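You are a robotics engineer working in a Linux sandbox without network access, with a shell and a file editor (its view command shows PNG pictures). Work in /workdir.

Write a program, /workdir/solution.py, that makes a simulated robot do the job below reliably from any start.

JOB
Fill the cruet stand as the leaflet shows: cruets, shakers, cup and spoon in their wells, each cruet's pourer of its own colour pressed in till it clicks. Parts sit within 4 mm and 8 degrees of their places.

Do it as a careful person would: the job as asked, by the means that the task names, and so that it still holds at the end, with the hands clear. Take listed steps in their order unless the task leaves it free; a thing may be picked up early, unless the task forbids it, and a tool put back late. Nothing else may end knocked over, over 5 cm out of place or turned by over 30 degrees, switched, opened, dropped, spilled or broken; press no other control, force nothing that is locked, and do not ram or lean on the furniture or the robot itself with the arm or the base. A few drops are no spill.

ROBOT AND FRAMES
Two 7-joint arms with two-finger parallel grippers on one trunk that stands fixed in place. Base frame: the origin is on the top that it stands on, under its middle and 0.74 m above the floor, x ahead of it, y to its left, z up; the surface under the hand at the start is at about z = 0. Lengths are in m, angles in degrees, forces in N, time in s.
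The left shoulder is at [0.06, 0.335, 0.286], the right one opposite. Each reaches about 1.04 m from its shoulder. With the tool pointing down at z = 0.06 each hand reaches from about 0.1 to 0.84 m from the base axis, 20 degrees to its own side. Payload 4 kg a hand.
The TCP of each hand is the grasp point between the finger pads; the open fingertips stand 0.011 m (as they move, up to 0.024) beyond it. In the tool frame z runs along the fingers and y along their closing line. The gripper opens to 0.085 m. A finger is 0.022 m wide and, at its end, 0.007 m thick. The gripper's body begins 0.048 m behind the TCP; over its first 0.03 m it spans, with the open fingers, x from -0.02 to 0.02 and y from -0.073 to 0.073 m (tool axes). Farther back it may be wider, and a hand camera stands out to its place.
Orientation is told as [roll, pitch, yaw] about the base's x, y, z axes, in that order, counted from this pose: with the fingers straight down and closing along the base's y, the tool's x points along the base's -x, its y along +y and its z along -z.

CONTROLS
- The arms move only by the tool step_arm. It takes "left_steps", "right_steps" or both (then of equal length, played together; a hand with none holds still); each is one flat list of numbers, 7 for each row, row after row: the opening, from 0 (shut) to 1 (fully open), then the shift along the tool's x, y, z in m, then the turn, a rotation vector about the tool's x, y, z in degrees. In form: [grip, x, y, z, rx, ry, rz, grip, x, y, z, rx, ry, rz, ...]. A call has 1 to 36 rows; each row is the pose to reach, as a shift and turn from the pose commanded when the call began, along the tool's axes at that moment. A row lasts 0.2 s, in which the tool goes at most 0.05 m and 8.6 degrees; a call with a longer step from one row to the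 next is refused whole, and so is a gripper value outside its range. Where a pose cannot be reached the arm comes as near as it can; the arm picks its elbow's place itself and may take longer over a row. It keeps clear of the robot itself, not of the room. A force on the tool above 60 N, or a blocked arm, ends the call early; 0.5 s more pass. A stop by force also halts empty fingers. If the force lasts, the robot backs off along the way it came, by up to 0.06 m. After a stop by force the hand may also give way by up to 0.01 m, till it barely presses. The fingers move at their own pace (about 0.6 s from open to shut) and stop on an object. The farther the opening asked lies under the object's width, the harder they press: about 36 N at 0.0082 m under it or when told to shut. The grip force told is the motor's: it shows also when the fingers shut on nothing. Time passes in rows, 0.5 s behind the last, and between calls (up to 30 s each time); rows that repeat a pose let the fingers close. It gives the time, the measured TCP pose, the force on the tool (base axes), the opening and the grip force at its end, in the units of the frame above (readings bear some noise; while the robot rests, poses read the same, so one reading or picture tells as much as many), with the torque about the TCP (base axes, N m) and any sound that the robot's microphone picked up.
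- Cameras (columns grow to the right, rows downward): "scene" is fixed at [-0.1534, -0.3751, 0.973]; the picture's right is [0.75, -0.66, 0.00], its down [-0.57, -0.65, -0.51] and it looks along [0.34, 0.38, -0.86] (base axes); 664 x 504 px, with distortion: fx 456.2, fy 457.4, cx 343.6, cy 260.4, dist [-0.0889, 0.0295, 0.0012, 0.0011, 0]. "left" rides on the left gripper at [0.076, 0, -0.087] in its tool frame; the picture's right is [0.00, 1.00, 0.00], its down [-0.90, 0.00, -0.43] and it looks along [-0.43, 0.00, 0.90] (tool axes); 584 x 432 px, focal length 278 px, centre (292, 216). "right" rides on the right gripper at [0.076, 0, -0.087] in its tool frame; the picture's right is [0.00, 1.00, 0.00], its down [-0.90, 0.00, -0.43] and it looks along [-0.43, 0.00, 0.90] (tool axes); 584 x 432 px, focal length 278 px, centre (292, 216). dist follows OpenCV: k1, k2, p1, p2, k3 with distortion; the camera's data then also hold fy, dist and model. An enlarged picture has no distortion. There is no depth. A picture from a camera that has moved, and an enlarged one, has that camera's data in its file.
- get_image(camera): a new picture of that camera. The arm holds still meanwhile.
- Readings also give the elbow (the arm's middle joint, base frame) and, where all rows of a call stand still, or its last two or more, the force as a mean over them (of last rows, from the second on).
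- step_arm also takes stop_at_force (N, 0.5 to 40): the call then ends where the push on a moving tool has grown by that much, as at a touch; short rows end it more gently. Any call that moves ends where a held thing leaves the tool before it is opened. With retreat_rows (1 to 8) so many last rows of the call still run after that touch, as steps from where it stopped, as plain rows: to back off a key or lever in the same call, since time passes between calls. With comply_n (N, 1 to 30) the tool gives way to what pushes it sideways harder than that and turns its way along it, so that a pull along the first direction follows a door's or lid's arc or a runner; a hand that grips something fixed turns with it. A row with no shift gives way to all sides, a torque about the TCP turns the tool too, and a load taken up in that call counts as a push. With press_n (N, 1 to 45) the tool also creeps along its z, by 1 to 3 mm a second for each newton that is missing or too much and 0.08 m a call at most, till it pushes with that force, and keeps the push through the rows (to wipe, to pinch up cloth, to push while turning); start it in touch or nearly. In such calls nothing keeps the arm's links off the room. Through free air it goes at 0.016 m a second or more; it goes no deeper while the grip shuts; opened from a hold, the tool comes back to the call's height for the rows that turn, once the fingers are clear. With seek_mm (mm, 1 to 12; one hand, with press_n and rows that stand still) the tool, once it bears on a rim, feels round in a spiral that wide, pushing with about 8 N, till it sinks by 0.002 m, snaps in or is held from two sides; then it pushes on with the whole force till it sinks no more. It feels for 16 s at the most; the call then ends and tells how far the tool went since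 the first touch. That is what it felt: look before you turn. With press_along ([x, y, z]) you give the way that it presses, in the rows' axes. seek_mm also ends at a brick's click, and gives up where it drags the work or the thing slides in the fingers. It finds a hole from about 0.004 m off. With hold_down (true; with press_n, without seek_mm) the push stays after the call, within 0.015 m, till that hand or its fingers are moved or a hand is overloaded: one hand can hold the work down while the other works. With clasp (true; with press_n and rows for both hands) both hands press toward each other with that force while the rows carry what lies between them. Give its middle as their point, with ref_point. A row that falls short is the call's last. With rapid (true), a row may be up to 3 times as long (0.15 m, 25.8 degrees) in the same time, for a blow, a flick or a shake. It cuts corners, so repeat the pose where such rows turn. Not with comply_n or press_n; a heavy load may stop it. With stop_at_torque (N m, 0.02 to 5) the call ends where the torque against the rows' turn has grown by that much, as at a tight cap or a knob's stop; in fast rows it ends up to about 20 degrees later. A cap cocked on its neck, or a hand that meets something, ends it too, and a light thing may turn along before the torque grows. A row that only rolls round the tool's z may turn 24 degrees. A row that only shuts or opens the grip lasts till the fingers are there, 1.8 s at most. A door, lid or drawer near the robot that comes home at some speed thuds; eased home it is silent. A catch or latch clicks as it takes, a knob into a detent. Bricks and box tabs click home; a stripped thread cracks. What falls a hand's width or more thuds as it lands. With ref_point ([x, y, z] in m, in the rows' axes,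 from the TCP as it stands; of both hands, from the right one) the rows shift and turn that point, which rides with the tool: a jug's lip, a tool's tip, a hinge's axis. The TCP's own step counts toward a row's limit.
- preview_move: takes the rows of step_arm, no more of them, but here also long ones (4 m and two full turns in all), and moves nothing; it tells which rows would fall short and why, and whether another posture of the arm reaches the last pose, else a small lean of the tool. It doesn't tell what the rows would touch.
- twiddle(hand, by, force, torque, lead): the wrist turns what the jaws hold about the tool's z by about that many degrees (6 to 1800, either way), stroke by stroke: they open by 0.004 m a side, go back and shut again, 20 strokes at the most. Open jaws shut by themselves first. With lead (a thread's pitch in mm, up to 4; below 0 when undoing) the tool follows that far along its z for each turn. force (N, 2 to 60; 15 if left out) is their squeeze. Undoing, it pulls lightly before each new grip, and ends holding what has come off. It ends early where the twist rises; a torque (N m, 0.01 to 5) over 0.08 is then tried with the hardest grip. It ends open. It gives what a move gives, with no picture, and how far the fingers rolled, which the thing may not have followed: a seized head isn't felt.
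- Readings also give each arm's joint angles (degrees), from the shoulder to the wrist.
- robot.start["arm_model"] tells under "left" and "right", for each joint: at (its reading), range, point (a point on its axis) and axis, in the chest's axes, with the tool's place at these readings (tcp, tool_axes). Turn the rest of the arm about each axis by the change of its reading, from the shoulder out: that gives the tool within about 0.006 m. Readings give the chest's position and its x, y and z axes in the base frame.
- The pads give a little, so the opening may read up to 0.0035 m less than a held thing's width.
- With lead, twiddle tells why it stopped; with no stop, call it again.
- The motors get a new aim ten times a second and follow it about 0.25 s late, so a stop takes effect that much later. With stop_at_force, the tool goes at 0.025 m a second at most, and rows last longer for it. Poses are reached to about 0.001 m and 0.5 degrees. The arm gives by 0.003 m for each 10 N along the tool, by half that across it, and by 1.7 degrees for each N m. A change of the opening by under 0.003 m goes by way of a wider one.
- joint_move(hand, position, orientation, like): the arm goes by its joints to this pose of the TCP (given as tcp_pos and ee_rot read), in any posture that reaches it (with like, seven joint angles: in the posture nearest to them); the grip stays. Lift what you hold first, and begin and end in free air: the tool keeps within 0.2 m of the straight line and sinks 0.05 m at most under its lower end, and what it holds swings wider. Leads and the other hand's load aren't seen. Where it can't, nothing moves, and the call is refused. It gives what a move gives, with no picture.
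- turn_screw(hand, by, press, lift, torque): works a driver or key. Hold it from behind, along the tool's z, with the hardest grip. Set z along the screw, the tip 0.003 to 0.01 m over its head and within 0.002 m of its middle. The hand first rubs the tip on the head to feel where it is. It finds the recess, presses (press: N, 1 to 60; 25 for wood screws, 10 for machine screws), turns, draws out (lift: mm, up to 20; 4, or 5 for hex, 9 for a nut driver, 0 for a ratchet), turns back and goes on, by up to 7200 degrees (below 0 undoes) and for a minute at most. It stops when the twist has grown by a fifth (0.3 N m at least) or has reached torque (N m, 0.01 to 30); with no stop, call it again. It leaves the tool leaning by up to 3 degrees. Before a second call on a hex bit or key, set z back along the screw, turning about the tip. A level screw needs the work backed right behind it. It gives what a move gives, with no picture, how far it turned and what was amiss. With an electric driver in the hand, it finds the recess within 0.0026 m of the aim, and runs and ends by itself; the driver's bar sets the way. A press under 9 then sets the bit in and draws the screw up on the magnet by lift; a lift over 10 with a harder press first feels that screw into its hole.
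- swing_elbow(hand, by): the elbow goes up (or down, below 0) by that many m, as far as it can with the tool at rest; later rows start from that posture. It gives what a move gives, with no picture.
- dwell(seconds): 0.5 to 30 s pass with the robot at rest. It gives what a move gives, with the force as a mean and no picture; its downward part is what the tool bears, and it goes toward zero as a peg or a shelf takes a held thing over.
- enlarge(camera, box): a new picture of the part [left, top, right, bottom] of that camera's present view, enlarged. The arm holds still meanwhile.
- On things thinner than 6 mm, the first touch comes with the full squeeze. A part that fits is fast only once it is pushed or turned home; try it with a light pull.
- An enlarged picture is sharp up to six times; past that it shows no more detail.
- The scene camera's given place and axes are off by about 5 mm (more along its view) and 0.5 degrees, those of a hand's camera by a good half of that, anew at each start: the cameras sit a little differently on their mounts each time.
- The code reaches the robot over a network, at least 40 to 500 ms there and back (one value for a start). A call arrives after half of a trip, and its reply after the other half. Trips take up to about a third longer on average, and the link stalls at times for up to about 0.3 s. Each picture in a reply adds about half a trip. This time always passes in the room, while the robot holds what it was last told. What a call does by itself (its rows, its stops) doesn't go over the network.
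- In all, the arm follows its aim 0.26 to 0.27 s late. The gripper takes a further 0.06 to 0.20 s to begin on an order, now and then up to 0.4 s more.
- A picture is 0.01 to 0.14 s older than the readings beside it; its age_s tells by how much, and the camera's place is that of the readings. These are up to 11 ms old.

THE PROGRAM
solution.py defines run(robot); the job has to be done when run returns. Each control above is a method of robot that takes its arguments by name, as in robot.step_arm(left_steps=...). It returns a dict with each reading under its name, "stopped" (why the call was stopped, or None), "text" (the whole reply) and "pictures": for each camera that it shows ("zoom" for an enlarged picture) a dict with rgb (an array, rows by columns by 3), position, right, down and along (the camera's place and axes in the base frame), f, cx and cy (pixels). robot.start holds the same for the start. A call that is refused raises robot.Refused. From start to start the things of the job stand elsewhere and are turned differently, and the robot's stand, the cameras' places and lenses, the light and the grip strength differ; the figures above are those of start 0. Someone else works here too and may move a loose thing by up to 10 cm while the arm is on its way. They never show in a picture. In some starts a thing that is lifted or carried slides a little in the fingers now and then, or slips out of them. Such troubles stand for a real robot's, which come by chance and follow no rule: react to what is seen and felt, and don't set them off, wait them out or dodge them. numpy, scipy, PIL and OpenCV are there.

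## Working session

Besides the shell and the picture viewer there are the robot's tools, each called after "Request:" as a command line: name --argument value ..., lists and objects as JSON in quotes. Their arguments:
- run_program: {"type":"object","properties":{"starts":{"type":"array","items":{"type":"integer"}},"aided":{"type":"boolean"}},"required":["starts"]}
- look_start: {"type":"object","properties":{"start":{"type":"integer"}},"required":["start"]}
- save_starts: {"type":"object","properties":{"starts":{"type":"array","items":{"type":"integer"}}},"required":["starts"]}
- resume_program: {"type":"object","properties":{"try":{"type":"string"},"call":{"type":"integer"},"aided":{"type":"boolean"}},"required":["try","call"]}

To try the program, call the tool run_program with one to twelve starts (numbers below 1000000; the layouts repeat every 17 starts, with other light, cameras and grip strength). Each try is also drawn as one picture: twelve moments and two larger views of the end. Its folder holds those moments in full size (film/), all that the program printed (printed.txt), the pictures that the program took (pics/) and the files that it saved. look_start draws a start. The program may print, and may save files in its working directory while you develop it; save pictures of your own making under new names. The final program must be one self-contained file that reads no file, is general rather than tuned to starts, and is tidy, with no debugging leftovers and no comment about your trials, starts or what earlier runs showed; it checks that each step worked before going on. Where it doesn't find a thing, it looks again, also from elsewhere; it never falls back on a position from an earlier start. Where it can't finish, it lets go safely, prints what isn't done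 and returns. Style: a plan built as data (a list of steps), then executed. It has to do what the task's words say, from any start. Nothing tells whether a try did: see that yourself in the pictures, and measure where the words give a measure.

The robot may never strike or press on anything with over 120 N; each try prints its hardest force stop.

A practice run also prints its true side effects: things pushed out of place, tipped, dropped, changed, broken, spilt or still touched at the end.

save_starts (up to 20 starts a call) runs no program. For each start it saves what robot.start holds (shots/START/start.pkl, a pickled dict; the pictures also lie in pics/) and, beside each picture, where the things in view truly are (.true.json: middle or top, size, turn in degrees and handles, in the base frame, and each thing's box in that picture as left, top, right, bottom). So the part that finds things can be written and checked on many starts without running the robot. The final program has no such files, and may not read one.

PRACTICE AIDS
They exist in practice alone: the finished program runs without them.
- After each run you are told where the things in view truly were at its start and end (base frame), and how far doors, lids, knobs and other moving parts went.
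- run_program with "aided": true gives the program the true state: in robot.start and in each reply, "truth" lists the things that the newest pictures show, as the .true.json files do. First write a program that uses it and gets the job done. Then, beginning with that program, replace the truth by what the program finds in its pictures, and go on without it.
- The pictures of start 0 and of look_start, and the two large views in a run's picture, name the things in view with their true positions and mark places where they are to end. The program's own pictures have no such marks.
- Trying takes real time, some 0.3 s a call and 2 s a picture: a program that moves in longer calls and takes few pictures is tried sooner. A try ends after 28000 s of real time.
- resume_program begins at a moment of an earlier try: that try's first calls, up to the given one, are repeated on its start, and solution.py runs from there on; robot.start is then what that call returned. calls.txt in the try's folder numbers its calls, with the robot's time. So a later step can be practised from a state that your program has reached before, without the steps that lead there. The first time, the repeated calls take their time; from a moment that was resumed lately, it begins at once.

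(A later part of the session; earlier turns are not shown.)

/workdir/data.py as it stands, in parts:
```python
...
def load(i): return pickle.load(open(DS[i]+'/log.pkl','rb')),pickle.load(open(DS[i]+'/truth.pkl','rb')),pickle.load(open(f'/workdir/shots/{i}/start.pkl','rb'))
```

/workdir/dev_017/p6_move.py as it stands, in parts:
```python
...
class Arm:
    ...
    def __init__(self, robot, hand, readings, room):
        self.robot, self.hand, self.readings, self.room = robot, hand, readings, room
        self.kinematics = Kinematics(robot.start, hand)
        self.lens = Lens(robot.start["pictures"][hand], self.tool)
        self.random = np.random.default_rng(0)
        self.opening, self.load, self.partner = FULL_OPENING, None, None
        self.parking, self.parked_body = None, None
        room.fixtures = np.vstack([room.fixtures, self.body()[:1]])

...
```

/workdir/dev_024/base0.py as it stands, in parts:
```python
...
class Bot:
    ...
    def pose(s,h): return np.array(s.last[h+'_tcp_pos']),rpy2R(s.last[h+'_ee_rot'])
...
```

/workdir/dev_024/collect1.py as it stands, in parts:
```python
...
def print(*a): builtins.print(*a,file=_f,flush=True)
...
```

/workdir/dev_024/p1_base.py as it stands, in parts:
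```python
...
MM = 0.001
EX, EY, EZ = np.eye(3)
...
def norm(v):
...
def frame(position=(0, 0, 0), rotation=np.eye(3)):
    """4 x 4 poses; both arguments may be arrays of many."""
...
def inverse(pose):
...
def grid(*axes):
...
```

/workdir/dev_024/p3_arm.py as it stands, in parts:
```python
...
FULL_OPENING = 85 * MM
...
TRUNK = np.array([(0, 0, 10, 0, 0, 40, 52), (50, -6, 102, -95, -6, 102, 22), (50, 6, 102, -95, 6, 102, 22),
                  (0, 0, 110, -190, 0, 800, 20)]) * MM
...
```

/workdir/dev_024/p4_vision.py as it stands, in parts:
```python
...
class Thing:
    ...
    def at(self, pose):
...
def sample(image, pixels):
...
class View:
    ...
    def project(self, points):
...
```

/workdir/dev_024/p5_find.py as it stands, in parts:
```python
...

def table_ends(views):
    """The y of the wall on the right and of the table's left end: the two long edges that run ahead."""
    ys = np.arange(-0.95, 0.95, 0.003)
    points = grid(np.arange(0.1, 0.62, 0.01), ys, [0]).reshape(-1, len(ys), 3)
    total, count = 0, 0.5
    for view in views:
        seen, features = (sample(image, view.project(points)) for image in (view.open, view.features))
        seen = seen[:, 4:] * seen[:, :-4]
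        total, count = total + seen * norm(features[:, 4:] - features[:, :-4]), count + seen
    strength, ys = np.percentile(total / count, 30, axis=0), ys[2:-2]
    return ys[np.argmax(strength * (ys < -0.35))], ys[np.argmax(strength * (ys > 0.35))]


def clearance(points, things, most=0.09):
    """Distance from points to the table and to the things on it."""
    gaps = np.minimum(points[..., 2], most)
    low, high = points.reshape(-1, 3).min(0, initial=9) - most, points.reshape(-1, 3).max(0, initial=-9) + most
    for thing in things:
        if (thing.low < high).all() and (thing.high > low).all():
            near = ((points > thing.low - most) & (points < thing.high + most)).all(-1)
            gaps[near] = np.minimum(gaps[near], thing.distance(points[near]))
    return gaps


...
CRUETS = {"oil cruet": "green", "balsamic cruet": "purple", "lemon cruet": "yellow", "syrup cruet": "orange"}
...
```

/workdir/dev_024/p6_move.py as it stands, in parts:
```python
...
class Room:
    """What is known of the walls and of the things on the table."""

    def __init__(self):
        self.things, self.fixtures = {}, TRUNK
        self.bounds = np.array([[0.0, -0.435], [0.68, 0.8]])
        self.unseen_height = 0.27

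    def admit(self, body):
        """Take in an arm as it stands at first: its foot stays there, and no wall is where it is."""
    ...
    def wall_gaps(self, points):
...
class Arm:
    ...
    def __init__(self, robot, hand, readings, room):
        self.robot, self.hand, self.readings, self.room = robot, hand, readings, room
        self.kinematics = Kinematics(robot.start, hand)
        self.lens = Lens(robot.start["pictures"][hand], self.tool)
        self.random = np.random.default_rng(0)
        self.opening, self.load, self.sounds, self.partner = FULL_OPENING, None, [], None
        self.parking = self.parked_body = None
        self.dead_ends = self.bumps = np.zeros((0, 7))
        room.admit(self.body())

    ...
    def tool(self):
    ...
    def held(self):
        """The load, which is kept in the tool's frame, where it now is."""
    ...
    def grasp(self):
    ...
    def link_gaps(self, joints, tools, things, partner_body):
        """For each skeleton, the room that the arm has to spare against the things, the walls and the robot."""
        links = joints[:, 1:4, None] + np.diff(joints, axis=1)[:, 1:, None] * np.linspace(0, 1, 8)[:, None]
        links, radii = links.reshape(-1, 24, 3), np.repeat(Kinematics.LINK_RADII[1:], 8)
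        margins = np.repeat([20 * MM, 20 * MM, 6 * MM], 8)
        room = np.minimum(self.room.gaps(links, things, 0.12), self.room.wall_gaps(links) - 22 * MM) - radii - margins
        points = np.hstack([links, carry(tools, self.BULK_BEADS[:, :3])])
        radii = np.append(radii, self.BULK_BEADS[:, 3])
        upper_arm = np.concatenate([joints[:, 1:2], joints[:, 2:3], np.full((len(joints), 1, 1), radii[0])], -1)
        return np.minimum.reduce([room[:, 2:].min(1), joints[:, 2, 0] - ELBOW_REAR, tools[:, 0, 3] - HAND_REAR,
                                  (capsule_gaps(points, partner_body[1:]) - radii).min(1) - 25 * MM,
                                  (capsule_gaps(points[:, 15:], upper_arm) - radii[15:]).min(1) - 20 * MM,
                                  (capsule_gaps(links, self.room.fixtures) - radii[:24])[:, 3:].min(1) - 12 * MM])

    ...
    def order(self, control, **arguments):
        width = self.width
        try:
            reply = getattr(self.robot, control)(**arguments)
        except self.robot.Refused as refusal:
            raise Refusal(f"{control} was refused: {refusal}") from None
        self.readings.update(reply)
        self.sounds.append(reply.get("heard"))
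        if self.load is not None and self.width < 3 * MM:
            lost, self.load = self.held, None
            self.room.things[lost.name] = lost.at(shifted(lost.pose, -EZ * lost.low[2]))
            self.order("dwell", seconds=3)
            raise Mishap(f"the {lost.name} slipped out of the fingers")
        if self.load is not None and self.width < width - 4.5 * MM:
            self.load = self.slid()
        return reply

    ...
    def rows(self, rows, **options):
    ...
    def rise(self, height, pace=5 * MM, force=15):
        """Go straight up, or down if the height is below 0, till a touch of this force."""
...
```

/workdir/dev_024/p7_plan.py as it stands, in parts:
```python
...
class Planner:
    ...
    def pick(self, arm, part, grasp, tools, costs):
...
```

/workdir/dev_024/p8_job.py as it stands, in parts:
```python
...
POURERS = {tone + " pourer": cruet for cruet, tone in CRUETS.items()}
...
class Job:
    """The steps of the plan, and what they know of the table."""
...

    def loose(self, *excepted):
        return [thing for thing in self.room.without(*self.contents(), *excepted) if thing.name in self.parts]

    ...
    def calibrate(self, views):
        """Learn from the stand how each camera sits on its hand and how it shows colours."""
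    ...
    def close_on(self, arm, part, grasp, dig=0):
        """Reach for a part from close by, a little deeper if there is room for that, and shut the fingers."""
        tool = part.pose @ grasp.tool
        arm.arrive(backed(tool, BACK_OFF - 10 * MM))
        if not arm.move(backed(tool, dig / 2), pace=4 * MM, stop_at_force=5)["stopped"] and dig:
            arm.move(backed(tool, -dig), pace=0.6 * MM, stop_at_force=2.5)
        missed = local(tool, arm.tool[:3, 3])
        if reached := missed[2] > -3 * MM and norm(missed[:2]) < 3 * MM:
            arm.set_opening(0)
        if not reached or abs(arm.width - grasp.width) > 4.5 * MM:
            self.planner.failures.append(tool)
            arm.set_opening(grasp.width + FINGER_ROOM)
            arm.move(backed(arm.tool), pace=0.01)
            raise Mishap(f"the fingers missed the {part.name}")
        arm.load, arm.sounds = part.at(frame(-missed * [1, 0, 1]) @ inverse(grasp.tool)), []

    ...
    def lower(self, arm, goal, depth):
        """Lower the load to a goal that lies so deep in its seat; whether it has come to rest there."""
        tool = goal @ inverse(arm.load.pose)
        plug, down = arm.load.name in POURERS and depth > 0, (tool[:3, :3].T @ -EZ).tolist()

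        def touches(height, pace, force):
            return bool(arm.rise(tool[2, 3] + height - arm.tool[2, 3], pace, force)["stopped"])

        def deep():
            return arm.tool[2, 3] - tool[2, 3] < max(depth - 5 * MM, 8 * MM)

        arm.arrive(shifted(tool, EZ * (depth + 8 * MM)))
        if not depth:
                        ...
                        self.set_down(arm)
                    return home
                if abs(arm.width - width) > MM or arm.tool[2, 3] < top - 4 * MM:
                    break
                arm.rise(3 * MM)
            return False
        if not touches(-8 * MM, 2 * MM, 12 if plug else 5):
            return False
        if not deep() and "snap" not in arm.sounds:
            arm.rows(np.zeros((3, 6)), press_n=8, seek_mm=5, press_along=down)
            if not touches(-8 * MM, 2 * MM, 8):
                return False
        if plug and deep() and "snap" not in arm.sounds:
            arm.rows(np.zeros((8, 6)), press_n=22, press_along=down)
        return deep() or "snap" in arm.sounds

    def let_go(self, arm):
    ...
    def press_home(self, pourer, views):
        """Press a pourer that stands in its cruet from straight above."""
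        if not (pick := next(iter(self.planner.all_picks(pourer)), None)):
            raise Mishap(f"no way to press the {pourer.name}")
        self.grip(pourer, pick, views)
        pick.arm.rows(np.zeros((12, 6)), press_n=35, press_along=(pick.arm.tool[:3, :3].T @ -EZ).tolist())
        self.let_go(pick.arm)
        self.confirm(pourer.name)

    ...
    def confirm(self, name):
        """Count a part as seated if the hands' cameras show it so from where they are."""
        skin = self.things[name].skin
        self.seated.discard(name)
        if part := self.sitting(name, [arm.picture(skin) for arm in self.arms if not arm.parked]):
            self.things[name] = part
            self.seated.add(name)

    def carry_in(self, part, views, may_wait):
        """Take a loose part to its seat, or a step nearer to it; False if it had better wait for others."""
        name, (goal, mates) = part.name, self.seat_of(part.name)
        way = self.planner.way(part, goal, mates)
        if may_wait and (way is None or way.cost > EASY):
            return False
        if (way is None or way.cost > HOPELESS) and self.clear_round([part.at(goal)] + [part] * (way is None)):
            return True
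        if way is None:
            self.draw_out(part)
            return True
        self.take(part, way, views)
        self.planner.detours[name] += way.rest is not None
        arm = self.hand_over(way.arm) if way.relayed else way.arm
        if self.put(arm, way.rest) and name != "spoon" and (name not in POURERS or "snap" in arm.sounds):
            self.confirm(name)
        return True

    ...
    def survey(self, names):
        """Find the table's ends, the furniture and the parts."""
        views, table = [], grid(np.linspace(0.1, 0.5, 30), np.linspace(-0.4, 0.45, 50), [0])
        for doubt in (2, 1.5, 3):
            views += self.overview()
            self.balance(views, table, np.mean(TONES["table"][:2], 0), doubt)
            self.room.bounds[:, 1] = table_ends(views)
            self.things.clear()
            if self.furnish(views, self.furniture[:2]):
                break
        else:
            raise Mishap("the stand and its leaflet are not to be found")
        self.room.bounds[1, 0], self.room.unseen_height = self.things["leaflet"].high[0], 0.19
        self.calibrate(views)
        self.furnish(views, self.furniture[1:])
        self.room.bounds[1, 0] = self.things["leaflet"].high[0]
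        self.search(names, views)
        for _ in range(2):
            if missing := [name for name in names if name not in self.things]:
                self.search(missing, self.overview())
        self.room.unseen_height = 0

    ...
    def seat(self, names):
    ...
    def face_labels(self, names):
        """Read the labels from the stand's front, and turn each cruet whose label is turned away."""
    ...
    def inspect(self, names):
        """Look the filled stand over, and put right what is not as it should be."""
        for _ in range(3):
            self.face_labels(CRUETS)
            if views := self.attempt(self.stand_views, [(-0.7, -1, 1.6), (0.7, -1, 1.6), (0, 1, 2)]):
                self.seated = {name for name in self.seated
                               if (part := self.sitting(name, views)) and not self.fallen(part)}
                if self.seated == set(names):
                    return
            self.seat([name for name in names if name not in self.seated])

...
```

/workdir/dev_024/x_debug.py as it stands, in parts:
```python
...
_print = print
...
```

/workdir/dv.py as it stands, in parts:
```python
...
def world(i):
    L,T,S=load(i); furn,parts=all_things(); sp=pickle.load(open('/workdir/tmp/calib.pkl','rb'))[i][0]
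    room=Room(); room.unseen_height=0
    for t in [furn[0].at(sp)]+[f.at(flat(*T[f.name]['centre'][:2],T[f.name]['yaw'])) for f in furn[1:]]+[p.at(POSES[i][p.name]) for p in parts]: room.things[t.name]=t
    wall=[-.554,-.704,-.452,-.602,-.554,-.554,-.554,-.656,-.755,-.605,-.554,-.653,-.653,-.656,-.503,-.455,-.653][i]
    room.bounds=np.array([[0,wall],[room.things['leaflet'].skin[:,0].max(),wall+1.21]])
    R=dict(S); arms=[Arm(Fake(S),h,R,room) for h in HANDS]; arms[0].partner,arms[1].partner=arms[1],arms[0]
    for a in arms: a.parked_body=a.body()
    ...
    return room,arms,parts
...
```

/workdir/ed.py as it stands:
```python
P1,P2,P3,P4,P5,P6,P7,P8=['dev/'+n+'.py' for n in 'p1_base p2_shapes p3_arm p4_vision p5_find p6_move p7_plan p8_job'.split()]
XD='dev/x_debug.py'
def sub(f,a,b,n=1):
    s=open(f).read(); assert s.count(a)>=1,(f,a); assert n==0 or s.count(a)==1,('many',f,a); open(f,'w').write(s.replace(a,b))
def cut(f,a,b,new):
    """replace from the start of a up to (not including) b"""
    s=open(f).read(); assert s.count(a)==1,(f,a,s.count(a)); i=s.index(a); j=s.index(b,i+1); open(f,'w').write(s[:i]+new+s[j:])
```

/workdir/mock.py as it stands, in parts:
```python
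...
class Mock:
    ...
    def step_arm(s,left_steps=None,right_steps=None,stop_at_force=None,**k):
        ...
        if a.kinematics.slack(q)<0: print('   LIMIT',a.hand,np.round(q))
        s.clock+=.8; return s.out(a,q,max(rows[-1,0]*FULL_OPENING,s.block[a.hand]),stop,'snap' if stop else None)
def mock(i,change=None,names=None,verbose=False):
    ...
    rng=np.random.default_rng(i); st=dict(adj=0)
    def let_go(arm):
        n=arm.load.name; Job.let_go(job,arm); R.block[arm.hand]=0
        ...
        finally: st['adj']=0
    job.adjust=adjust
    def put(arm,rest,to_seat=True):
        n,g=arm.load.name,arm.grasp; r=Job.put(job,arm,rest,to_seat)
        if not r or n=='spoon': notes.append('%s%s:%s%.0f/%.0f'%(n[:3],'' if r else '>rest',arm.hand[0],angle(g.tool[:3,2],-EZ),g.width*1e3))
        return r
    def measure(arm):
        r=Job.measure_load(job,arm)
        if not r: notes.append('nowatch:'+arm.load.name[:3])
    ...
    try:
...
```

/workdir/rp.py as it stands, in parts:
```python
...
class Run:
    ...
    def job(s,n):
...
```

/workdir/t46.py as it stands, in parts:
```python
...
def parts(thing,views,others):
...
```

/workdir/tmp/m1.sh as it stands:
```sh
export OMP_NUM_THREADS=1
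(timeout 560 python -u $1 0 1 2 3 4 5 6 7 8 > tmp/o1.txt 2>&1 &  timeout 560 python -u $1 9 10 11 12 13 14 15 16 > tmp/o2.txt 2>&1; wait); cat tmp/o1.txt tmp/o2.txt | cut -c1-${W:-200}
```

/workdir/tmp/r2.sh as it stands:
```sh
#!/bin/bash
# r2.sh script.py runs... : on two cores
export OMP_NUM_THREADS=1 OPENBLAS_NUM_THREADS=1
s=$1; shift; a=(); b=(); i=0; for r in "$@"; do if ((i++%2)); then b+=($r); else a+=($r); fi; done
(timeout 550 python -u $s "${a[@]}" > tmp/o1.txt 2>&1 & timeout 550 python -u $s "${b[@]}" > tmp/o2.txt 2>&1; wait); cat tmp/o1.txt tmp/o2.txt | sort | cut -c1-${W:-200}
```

```bash
cd /workdir && cat > tmp/e2.py <<'E'
from ed import *
cut(P5,'def table_ends(views):','def clearance(','''def table_ends(views):
    """The y of the wall on the right and of the table's left end: the two long edges that run ahead.

    A shadow may show as a second edge just beyond the wall's foot.
    """
    ys = np.arange(-0.95, 0.95, 0.002)
    points = grid(np.arange(0.1, 0.62, 0.01), ys, [0]).reshape(-1, len(ys), 3)
    total, count = 0, 0.5
    for view in views:
        seen, features = (sample(image, view.project(points)) for image in (view.open, view.features))
        seen = seen[:, 2:] * seen[:, :-2]
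        total, count = total + seen * norm(features[:, 2:] - features[:, :-2]), count + seen
    strength, ys = np.percentile(total / count, 30, axis=0), ys[1:-1]
    wall = np.argmax(strength * (ys < -0.35))
    wall += np.flatnonzero(strength[wall:wall + 12] >= 0.8 * strength[wall])[-1]
    return ys[wall], ys[np.argmax(strength * (ys > 0.35))]


''')
sub(P6,"self.room.wall_gaps(links) - 22 * MM","self.room.wall_gaps(links) - 10 * MM")
sub(P8,'''        self.calibrate(views)
        self.furnish''','''        self.calibrate(views)
        self.room.bounds[:, 1] = table_ends(views)
        self.furnish''')
sub(P6,'''    """What is known of the walls and of the things on the table."""''','''    """What is known of the walls and of the things on the table, and how many pourers were heard to hold."""''')
sub(P6,"self.things, self.fixtures = {}, TRUNK","self.things, self.fixtures, self.clicks = {}, TRUNK, 0")
sub(P6,"self.opening, self.load, self.sounds, self.partner = FULL_OPENING, None, [], None","self.opening, self.load, self.partner = FULL_OPENING, None, None")
sub(P6,'''        self.sounds.append(reply.get("heard"))
''','''        heard = reply.get("heard") or ""
        self.room.clicks += heard.count("snap") - heard.count("pop")
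''')
sub(P8,"arm.load, arm.sounds = part.at(frame(-missed * [1, 0, 1]) @ inverse(grasp.tool)), []","arm.load = part.at(frame(-missed * [1, 0, 1]) @ inverse(grasp.tool))")
sub(P8,'''        plug, down = arm.load.name in POURERS and depth > 0, (tool[:3, :3].T @ -EZ).tolist()
''','''        plug, clicks = arm.load.name in POURERS, self.room.clicks
''')
sub(P8,"return arm.tool[2, 3] - tool[2, 3] < max(depth - 5 * MM, 8 * MM)","return self.room.clicks > clicks or arm.tool[2, 3] - tool[2, 3] < max(depth - 5 * MM, 8 * MM)")
cut(P8,'''        if not deep() and "snap" not in arm.sounds:''','''    def let_go''','''        if deep():
            return True
        arm.rows(np.zeros((3, 6)), press_n=8, seek_mm=5, press_along=(tool[:3, :3].T @ -EZ).tolist())
        return touches(-8 * MM, 2 * MM, 12 if plug else 8) and deep()

''')
sub(P8,'''        """Press a pourer that stands in its cruet from straight above."""''','''        """Press a pourer that stands in its cruet from above, harder each time, till it holds."""''')
sub(P8,'''        pick.arm.rows(np.zeros((12, 6)), press_n=35, press_along=(pick.arm.tool[:3, :3].T @ -EZ).tolist())
''','''        for force in (12, 20, 30):
            pick.arm.rise(3 * MM)
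            pick.arm.rise(-20 * MM, 2 * MM, force)
            if self.spare_clicks() > 0:
                break
''')
sub(P8,'''    def loose(self, *excepted):''','''    def spare_clicks(self):
        """How many more pourers were heard to click in, and not to pop out again, than count as seated."""
        return self.room.clicks - len(self.seated.intersection(POURERS))

    def loose(self, *excepted):''')
sub(P8,'''        """Count a part as seated if the hands' cameras show it so from where they are."""''','''        """Count a part as seated if the hands' cameras show it so from where they are, and a pourer has clicked."""''')
sub(P8,'''            self.things[name] = part
            self.seated.add(name)

    def carry_in''','''            self.things[name] = part
            if name not in POURERS or self.spare_clicks() > 0:
                self.seated.add(name)

    def carry_in''')
sub(P8,''' and name != "spoon" and (name not in POURERS or "snap" in arm.sounds):''',''' and name != "spoon":''')
sub(P8,'''            self.face_labels(CRUETS)
            if views''','''            self.face_labels(CRUETS)
            if self.spare_clicks() < 0:
                self.seated.difference_update(POURERS)
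            if views''')
sub('dv.py','''-.455,-.653][i]''','''-.455,-.653][i]; wall=round((wall+0.012+0.042)/0.05)*0.05-0.040''')
sub('dv.py','wall+1.21','wall+1.2')
sub('mock.py',"""'snap' if stop else None)""","""s.sound(a,stop,rows))
    latched=set(); popped=False; last=None
    def sound(s,a,stop,rows):
        if stop and a.load is not None and a.load.name in POURERS and a.held.pose[2,3]>0.1 and a.load.name not in s.latched:
            s.latched=s.latched|{a.load.name}; s.last=a.load.name; return 'snap'
        if a.load is None and s.last and not s.popped: s.popped=True; s.latched=s.latched-{s.last}; return 'pop'""")
sub('mock.py',"    job.adjust=adjust\n","""    job.adjust=adjust
    def press_home(part,views):
        st['adj']=1
        try: Job.press_home(job,part,views); notes.append('press:'+part.name[:3])
        finally: st['adj']=0
    job.press_home=press_home
""")
E
PYTHONPATH=. python tmp/e2.py && cat > t55.py <<'E'
from rp import *
for run in sys.argv[1:]:
    R=Run(run); print('%2d'%R.layout,run[4:],np.round(np.array(table_ends([R.view(n) for n in range(14)]))*1e3),np.round(np.array(table_ends([R.view(n,False) for n in range(8)]))*1e3))
E
bash tmp/r2.sh t55.py $(cd runs; ls -d 021_* 024_*) | sort -n | paste - - ; W=220 timeout 500 bash tmp/m1.sh mock.py
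```

```text
 0 start51 [-540.  660.] [-540.  656.]	 0 start68 [-540.  662.] [-546.  666.]
 1 start52 [-690.  510.] [-690.  512.]	 1 start69 [-692.  510.] [-692.  516.]
 2 start53 [-440.  766.] [-440.  764.]	 2 start70 [-440.  760.] [-448.  756.]
 3 start54 [-590.  610.] [-592.  612.]	 3 start71 [-590.  610.] [-592.  608.]
 4 start55 [-540.  662.] [-540.  658.]	 4 start72 [-540.  660.] [-542.  650.]
 5 start56 [-540.  662.] [-540.  658.]	 5 start73 [-540.  660.] [-540.  658.]
 6 start57 [-540.  660.] [-540.  666.]	 6 start74 [-540.  660.] [-542.  658.]
 7 start58 [-640.  560.] [-640.  566.]	 8 start59 [-740.  460.] [-748.  466.]
 9 start60 [-592.  610.] [-594.  612.]	10 start61 [-540.  660.] [-540.  658.]
11 start62 [-640.  560.] [-640.  560.]	12 start63 [-642.  560.] [-642.  562.]
13 start64 [-642.  560.] [-634.  570.]	14 start65 [-490.  710.] [-490.  712.]
15 start66 [-440.  760.] [-442.  760.]	16 start67 [-640.  560.] [-646.  564.]
0 sim1365 cpu32 watch 56/70  adj:bal10 adj:lem8 press:gre spo>rest:r90/45 spo:r60/14 adj:spo5 OK
1 sim1464 cpu44 watch 58/67  bal>rest:l125/44 adj:bal180 adj:lem15 adj:syr20 press:gre spo>rest:r75/14 spo:l30/14 adj:spo5 OK
2 sim1526 cpu25 watch 58/71  adj:oil8 adj:lem27 gre>rest:l90/27 press:gre pep>rest:l110/35 spo:l60/45 adj:spo5 OK
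3 sim1480 cpu54 watch 55/72  spo>rest:r90/14 adj:oil38 press:gre yel>rest:r90/27 spo:r30/14 adj:spo5 OK
4 sim1549 cpu36 watch 57/70  bal>rest:l125/44 adj:bal25 press:pur sal>rest:l90/35 spo>rest:l90/14 spo:r52/14 adj:spo5 OK
5 sim1293 cpu25 watch 52/74  adj:syr17 press:gre pep>rest:l90/35 spo:r37/14 adj:spo5 OK
6 sim1338 cpu25 watch 54/77  bal>rest:l90/44 oil>rest:l75/44 press:gre spo:r60/14 adj:spo5 OK
7 sim1401 cpu26 watch 55/63  sal>rest:r45/35 bal>rest:l90/44 adj:bal7 press:gre spo>rest:r90/14 spo:l37/14 adj:spo5 OK
8 sim1242 cpu22 watch 60/72  nowatch:syr adj:syr15 press:gre spo:r60/45 adj:spo5 OK
9 sim1269 cpu24 watch 59/66  adj:bal25 press:gre pep>rest:l90/35 spo:r30/14 adj:spo5 OK
10 sim1367 cpu46 watch 54/70  adj:bal12 adj:syr13 press:gre spo>rest:r90/14 spo:r37/14 adj:spo5 OK
11 sim1461 cpu33 watch 57/71  lem>rest:l90/44 adj:oil20 adj:syr4 press:gre sal>rest:r110/35 spo>rest:r110/14 spo:l37/14 adj:spo5 OK
12 sim1447 cpu39 watch 55/77  spo>rest:l75/14 oil>rest:l90/44 adj:oil9 adj:bal16 adj:lem11 press:gre spo:r37/14 adj:spo5 OK
13 sim1319 cpu30 watch 54/68  lem>rest:l90/44 adj:lem20 press:gre spo>rest:l90/14 spo:r37/14 adj:spo5 OK
14 sim1445 cpu25 watch 58/75  lem>rest:l90/44 press:gre sal>rest:l135/35 spo>rest:r90/14 spo:r45/14 adj:spo5 OK
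15 sim1229 cpu23 watch 60/75  adj:lem60 adj:syr6 press:gre spo:l45/14 adj:spo5 OK
16 sim1471 cpu26 watch 50/77  lem>rest:l90/44 adj:lem15 press:yel pep>rest:l90/35 spo>rest:r75/14 spo:l45/14 adj:spo5 OK
```

```bash
cd /workdir && python - <<'E'
from rp import *
R=Run('024_start70'); r=R.recs[117]; print(r['loads']['right'][1].round(5).tolist(), r['call'])
open('dev/x_exp2.py','w').write('''

def _experiment(job):
    arm = job.arms[1]
    arm.load, arm.opening = job.parts["green pourer"].at(np.array(%r)), 0
    job.seated.discard("green pourer"); job.room.clicks = 3
    job.let_go(arm); job.confirm("green pourer")
    _print("after let go", job.room.clicks, "green pourer" in job.seated)
    job.seat(POURERS)
    _print("after seat", job.room.clicks, "green pourer" in job.seated)
'''%r['loads']['right'][1].tolist())
E
python mkresume.py 024_start70 117 '_experiment(job)' 600 && ./build.sh dev/x_debug.py dev/x_exp2.py dev/x_resume.py
```

```text
[[-0.0, -0.0, -1.0, 0.02423], [-0.96576, 0.25942, -0.0, 0.0], [0.25942, 0.96576, -0.0, 0.01731], [0.0, 0.0, 0.0, 1.0]] 582
call 582 clock 1037.9
2642 solution.py
```

Request:
resume_program --try "024_start70" --call 586

```text
start 70: the program ran to its end; ended at 1112 s after 41 calls; force stops 0; side effects: none; picture: runs/026_start70/film.png
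truly, at the start (base frame, m): cruet stand middle [0.34, 0.125, 0.019], turned -179.0 degrees; oil cruet middle [0.348, 0.358, 0.071], turned -35.0 degrees; balsamic cruet middle [0.26, 0.287, 0.059], turned -123.0 degrees; lemon cruet middle [0.472, 0.262, 0.059], turned 93.0 degrees; syrup cruet middle [0.256, 0.628, 0.059], turned 91.0 degrees; steel mixing cup middle [0.326, -0.134, 0.04], turned -32.0 degrees; steel tablespoon middle [0.242, -0.253, 0.008], turned 53.0 degrees; salt shaker middle [0.392, 0.435, 0.047], turned -142.0 degrees; pepper shaker middle [0.174, 0.441, 0.018], turned 89.0 degrees; green pourer middle [0.405, 0.019, 0.013], turned 29.0 degrees; purple pourer middle [0.408, -0.063, 0.041], turned 114.0 degrees; yellow pourer middle [0.35, -0.276, 0.029], turned 102.0 degrees; orange pourer middle [0.337, 0.007, 0.029], turned 157.0 degrees; leaflet middle [0.623, 0.101, 0.133], turned -92.0 degrees; drying board middle [0.356, -0.137, 0.018], turned -90.0 degrees; bamboo board middle [0.356, 0.453, 0.006], turned -90.0 degrees
truly, at the end (base frame, m): cruet stand middle [0.34, 0.125, 0.019], turned -179.0 degrees; oil cruet middle [0.44, 0.086, 0.073], turned -177.0 degrees; balsamic cruet middle [0.374, 0.083, 0.073], turned 179.0 degrees; lemon cruet middle [0.307, 0.082, 0.073], turned -179.0 degrees; syrup cruet middle [0.24, 0.082, 0.073], turned -179.0 degrees; steel mixing cup middle [0.326, -0.134, 0.04], turned -32.0 degrees; steel tablespoon middle [0.242, -0.253, 0.008], turned 53.0 degrees; salt shaker middle [0.392, 0.435, 0.047], turned -142.0 degrees; pepper shaker middle [0.174, 0.441, 0.018], turned 89.0 degrees; green pourer middle [0.44, 0.086, 0.147], turned 42.0 degrees; purple pourer middle [0.374, 0.083,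 0.147], turned 144.0 degrees; yellow pourer middle [0.307, 0.082, 0.147], turned -78.0 degrees; orange pourer middle [0.24, 0.082, 0.147], turned -128.0 degrees
after let go 3 False
after seat 4 True
1112s Not done: the salt shaker is not in its place; the pepper shaker is not in its place; the cup is not in its pl
seats: sta 339,125 oil 441,85 bal 374,84 lem 307,83 syr 240,82 sal 303,155 pep 239,154 cup 433,163 spo 365,148 yaw -179 cpu 3
```

```bash
cd /workdir && python mkresume.py 024_start72 117 'job.room.bounds[0,1]=-0.540; job.room.clicks=3; job.seat(POURERS)' 600 && ./build.sh dev/x_debug.py dev/x_resume.py
```

```text
call 591 clock 992.7
2632 solution.py
```

Request:
resume_program --try "024_start72" --call 591

```text
start 72: the program ran to its end; ended at 1111 s after 75 calls; force stops 0; side effects: none; picture: runs/027_start72/film.png
truly, at the start (base frame, m): cruet stand middle [0.316, 0.058, 0.019], turned -90.0 degrees; oil cruet middle [0.208, 0.358, 0.059], turned 100.0 degrees; balsamic cruet middle [0.163, 0.403, 0.022], turned -84.0 degrees; lemon cruet middle [0.377, 0.336, 0.071], turned -17.0 degrees; syrup cruet middle [0.277, 0.26, 0.071], turned -115.0 degrees; steel mixing cup middle [0.345, -0.169, 0.04], turned 111.0 degrees; steel tablespoon middle [0.162, -0.132, 0.004], turned 129.0 degrees; salt shaker middle [0.546, 0.363, 0.017], turned -89.0 degrees; pepper shaker middle [0.356, 0.516, 0.035], turned 158.0 degrees; green pourer middle [0.332, -0.501, 0.013], turned -91.0 degrees; purple pourer middle [0.421, 0.143, 0.029], turned -76.0 degrees; yellow pourer middle [0.215, -0.331, 0.029], turned 5.0 degrees; orange pourer middle [0.45, -0.21, 0.041], turned -105.0 degrees; leaflet middle [0.615, 0.054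, 0.133], turned -91.0 degrees; drying board middle [0.356, -0.237, 0.018], turned -90.0 degrees; bamboo board middle [0.362, 0.347, 0.006], turned -88.0 degrees
truly, at the end (base frame, m): cruet stand middle [0.316, 0.058, 0.019], turned -90.0 degrees; oil cruet middle [0.358, 0.158, 0.073], turned -90.0 degrees; balsamic cruet middle [0.358, 0.091, 0.073], turned -90.0 degrees; lemon cruet middle [0.358, 0.025, 0.073], turned -89.0 degrees; syrup cruet middle [0.357, -0.042, 0.073], turned -91.0 degrees; steel mixing cup middle [0.345, -0.169, 0.04], turned 111.0 degrees; steel tablespoon middle [0.162, -0.132, 0.004], turned 129.0 degrees; salt shaker middle [0.546, 0.363, 0.017], turned -89.0 degrees; pepper shaker middle [0.356, 0.516, 0.035], turned 158.0 degrees; green pourer middle [0.358, 0.158, 0.147], turned -85.0 degrees; purple pourer middle [0.358, 0.091, 0.147], turned -121.0 degrees; yellow pourer middle [0.358, 0.025, 0.147], turned -39.0 degrees; orange pourer middle [0.357, -0.042, 0.147], turned -151.0 degrees
1110s Not done: the salt shaker is not in its place; the pepper shaker is not in its place; the cup is not in its pl
seats: sta 316,58 oil 358,159 bal 358,92 lem 358,25 syr 358,-42 sal 286,22 pep 286,-42 cup 280,152 spo 293,84 yaw -90 cpu 5
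```

```bash
cd /workdir && ./build.sh && python tmp/wrap.py; wc solution.py; grep -n -i -E "debug|trial|start [0-9]|imwrite|open\(|truth|pickle|np\.save" solution.py | head -20; cat build.sh
```

```text
2395 solution.py
  2395  14771 122770 solution.py
791:    lenses, trials = list(dict.fromkeys(view.lens for view in views)), []
798:        trials.append((support(guess, views, []), guess, [(lens.mount, lens.stretch) for lens in lenses]))
801:    _, stand, settings = by_worth(trials)
#!/bin/bash
# build.sh [extra files]: concatenates the pieces into solution.py
cd /workdir; cat dev/p[0-9]_*.py "$@" > solution.py; python -c "import ast;ast.parse(open('solution.py').read())" && wc -l solution.py
```

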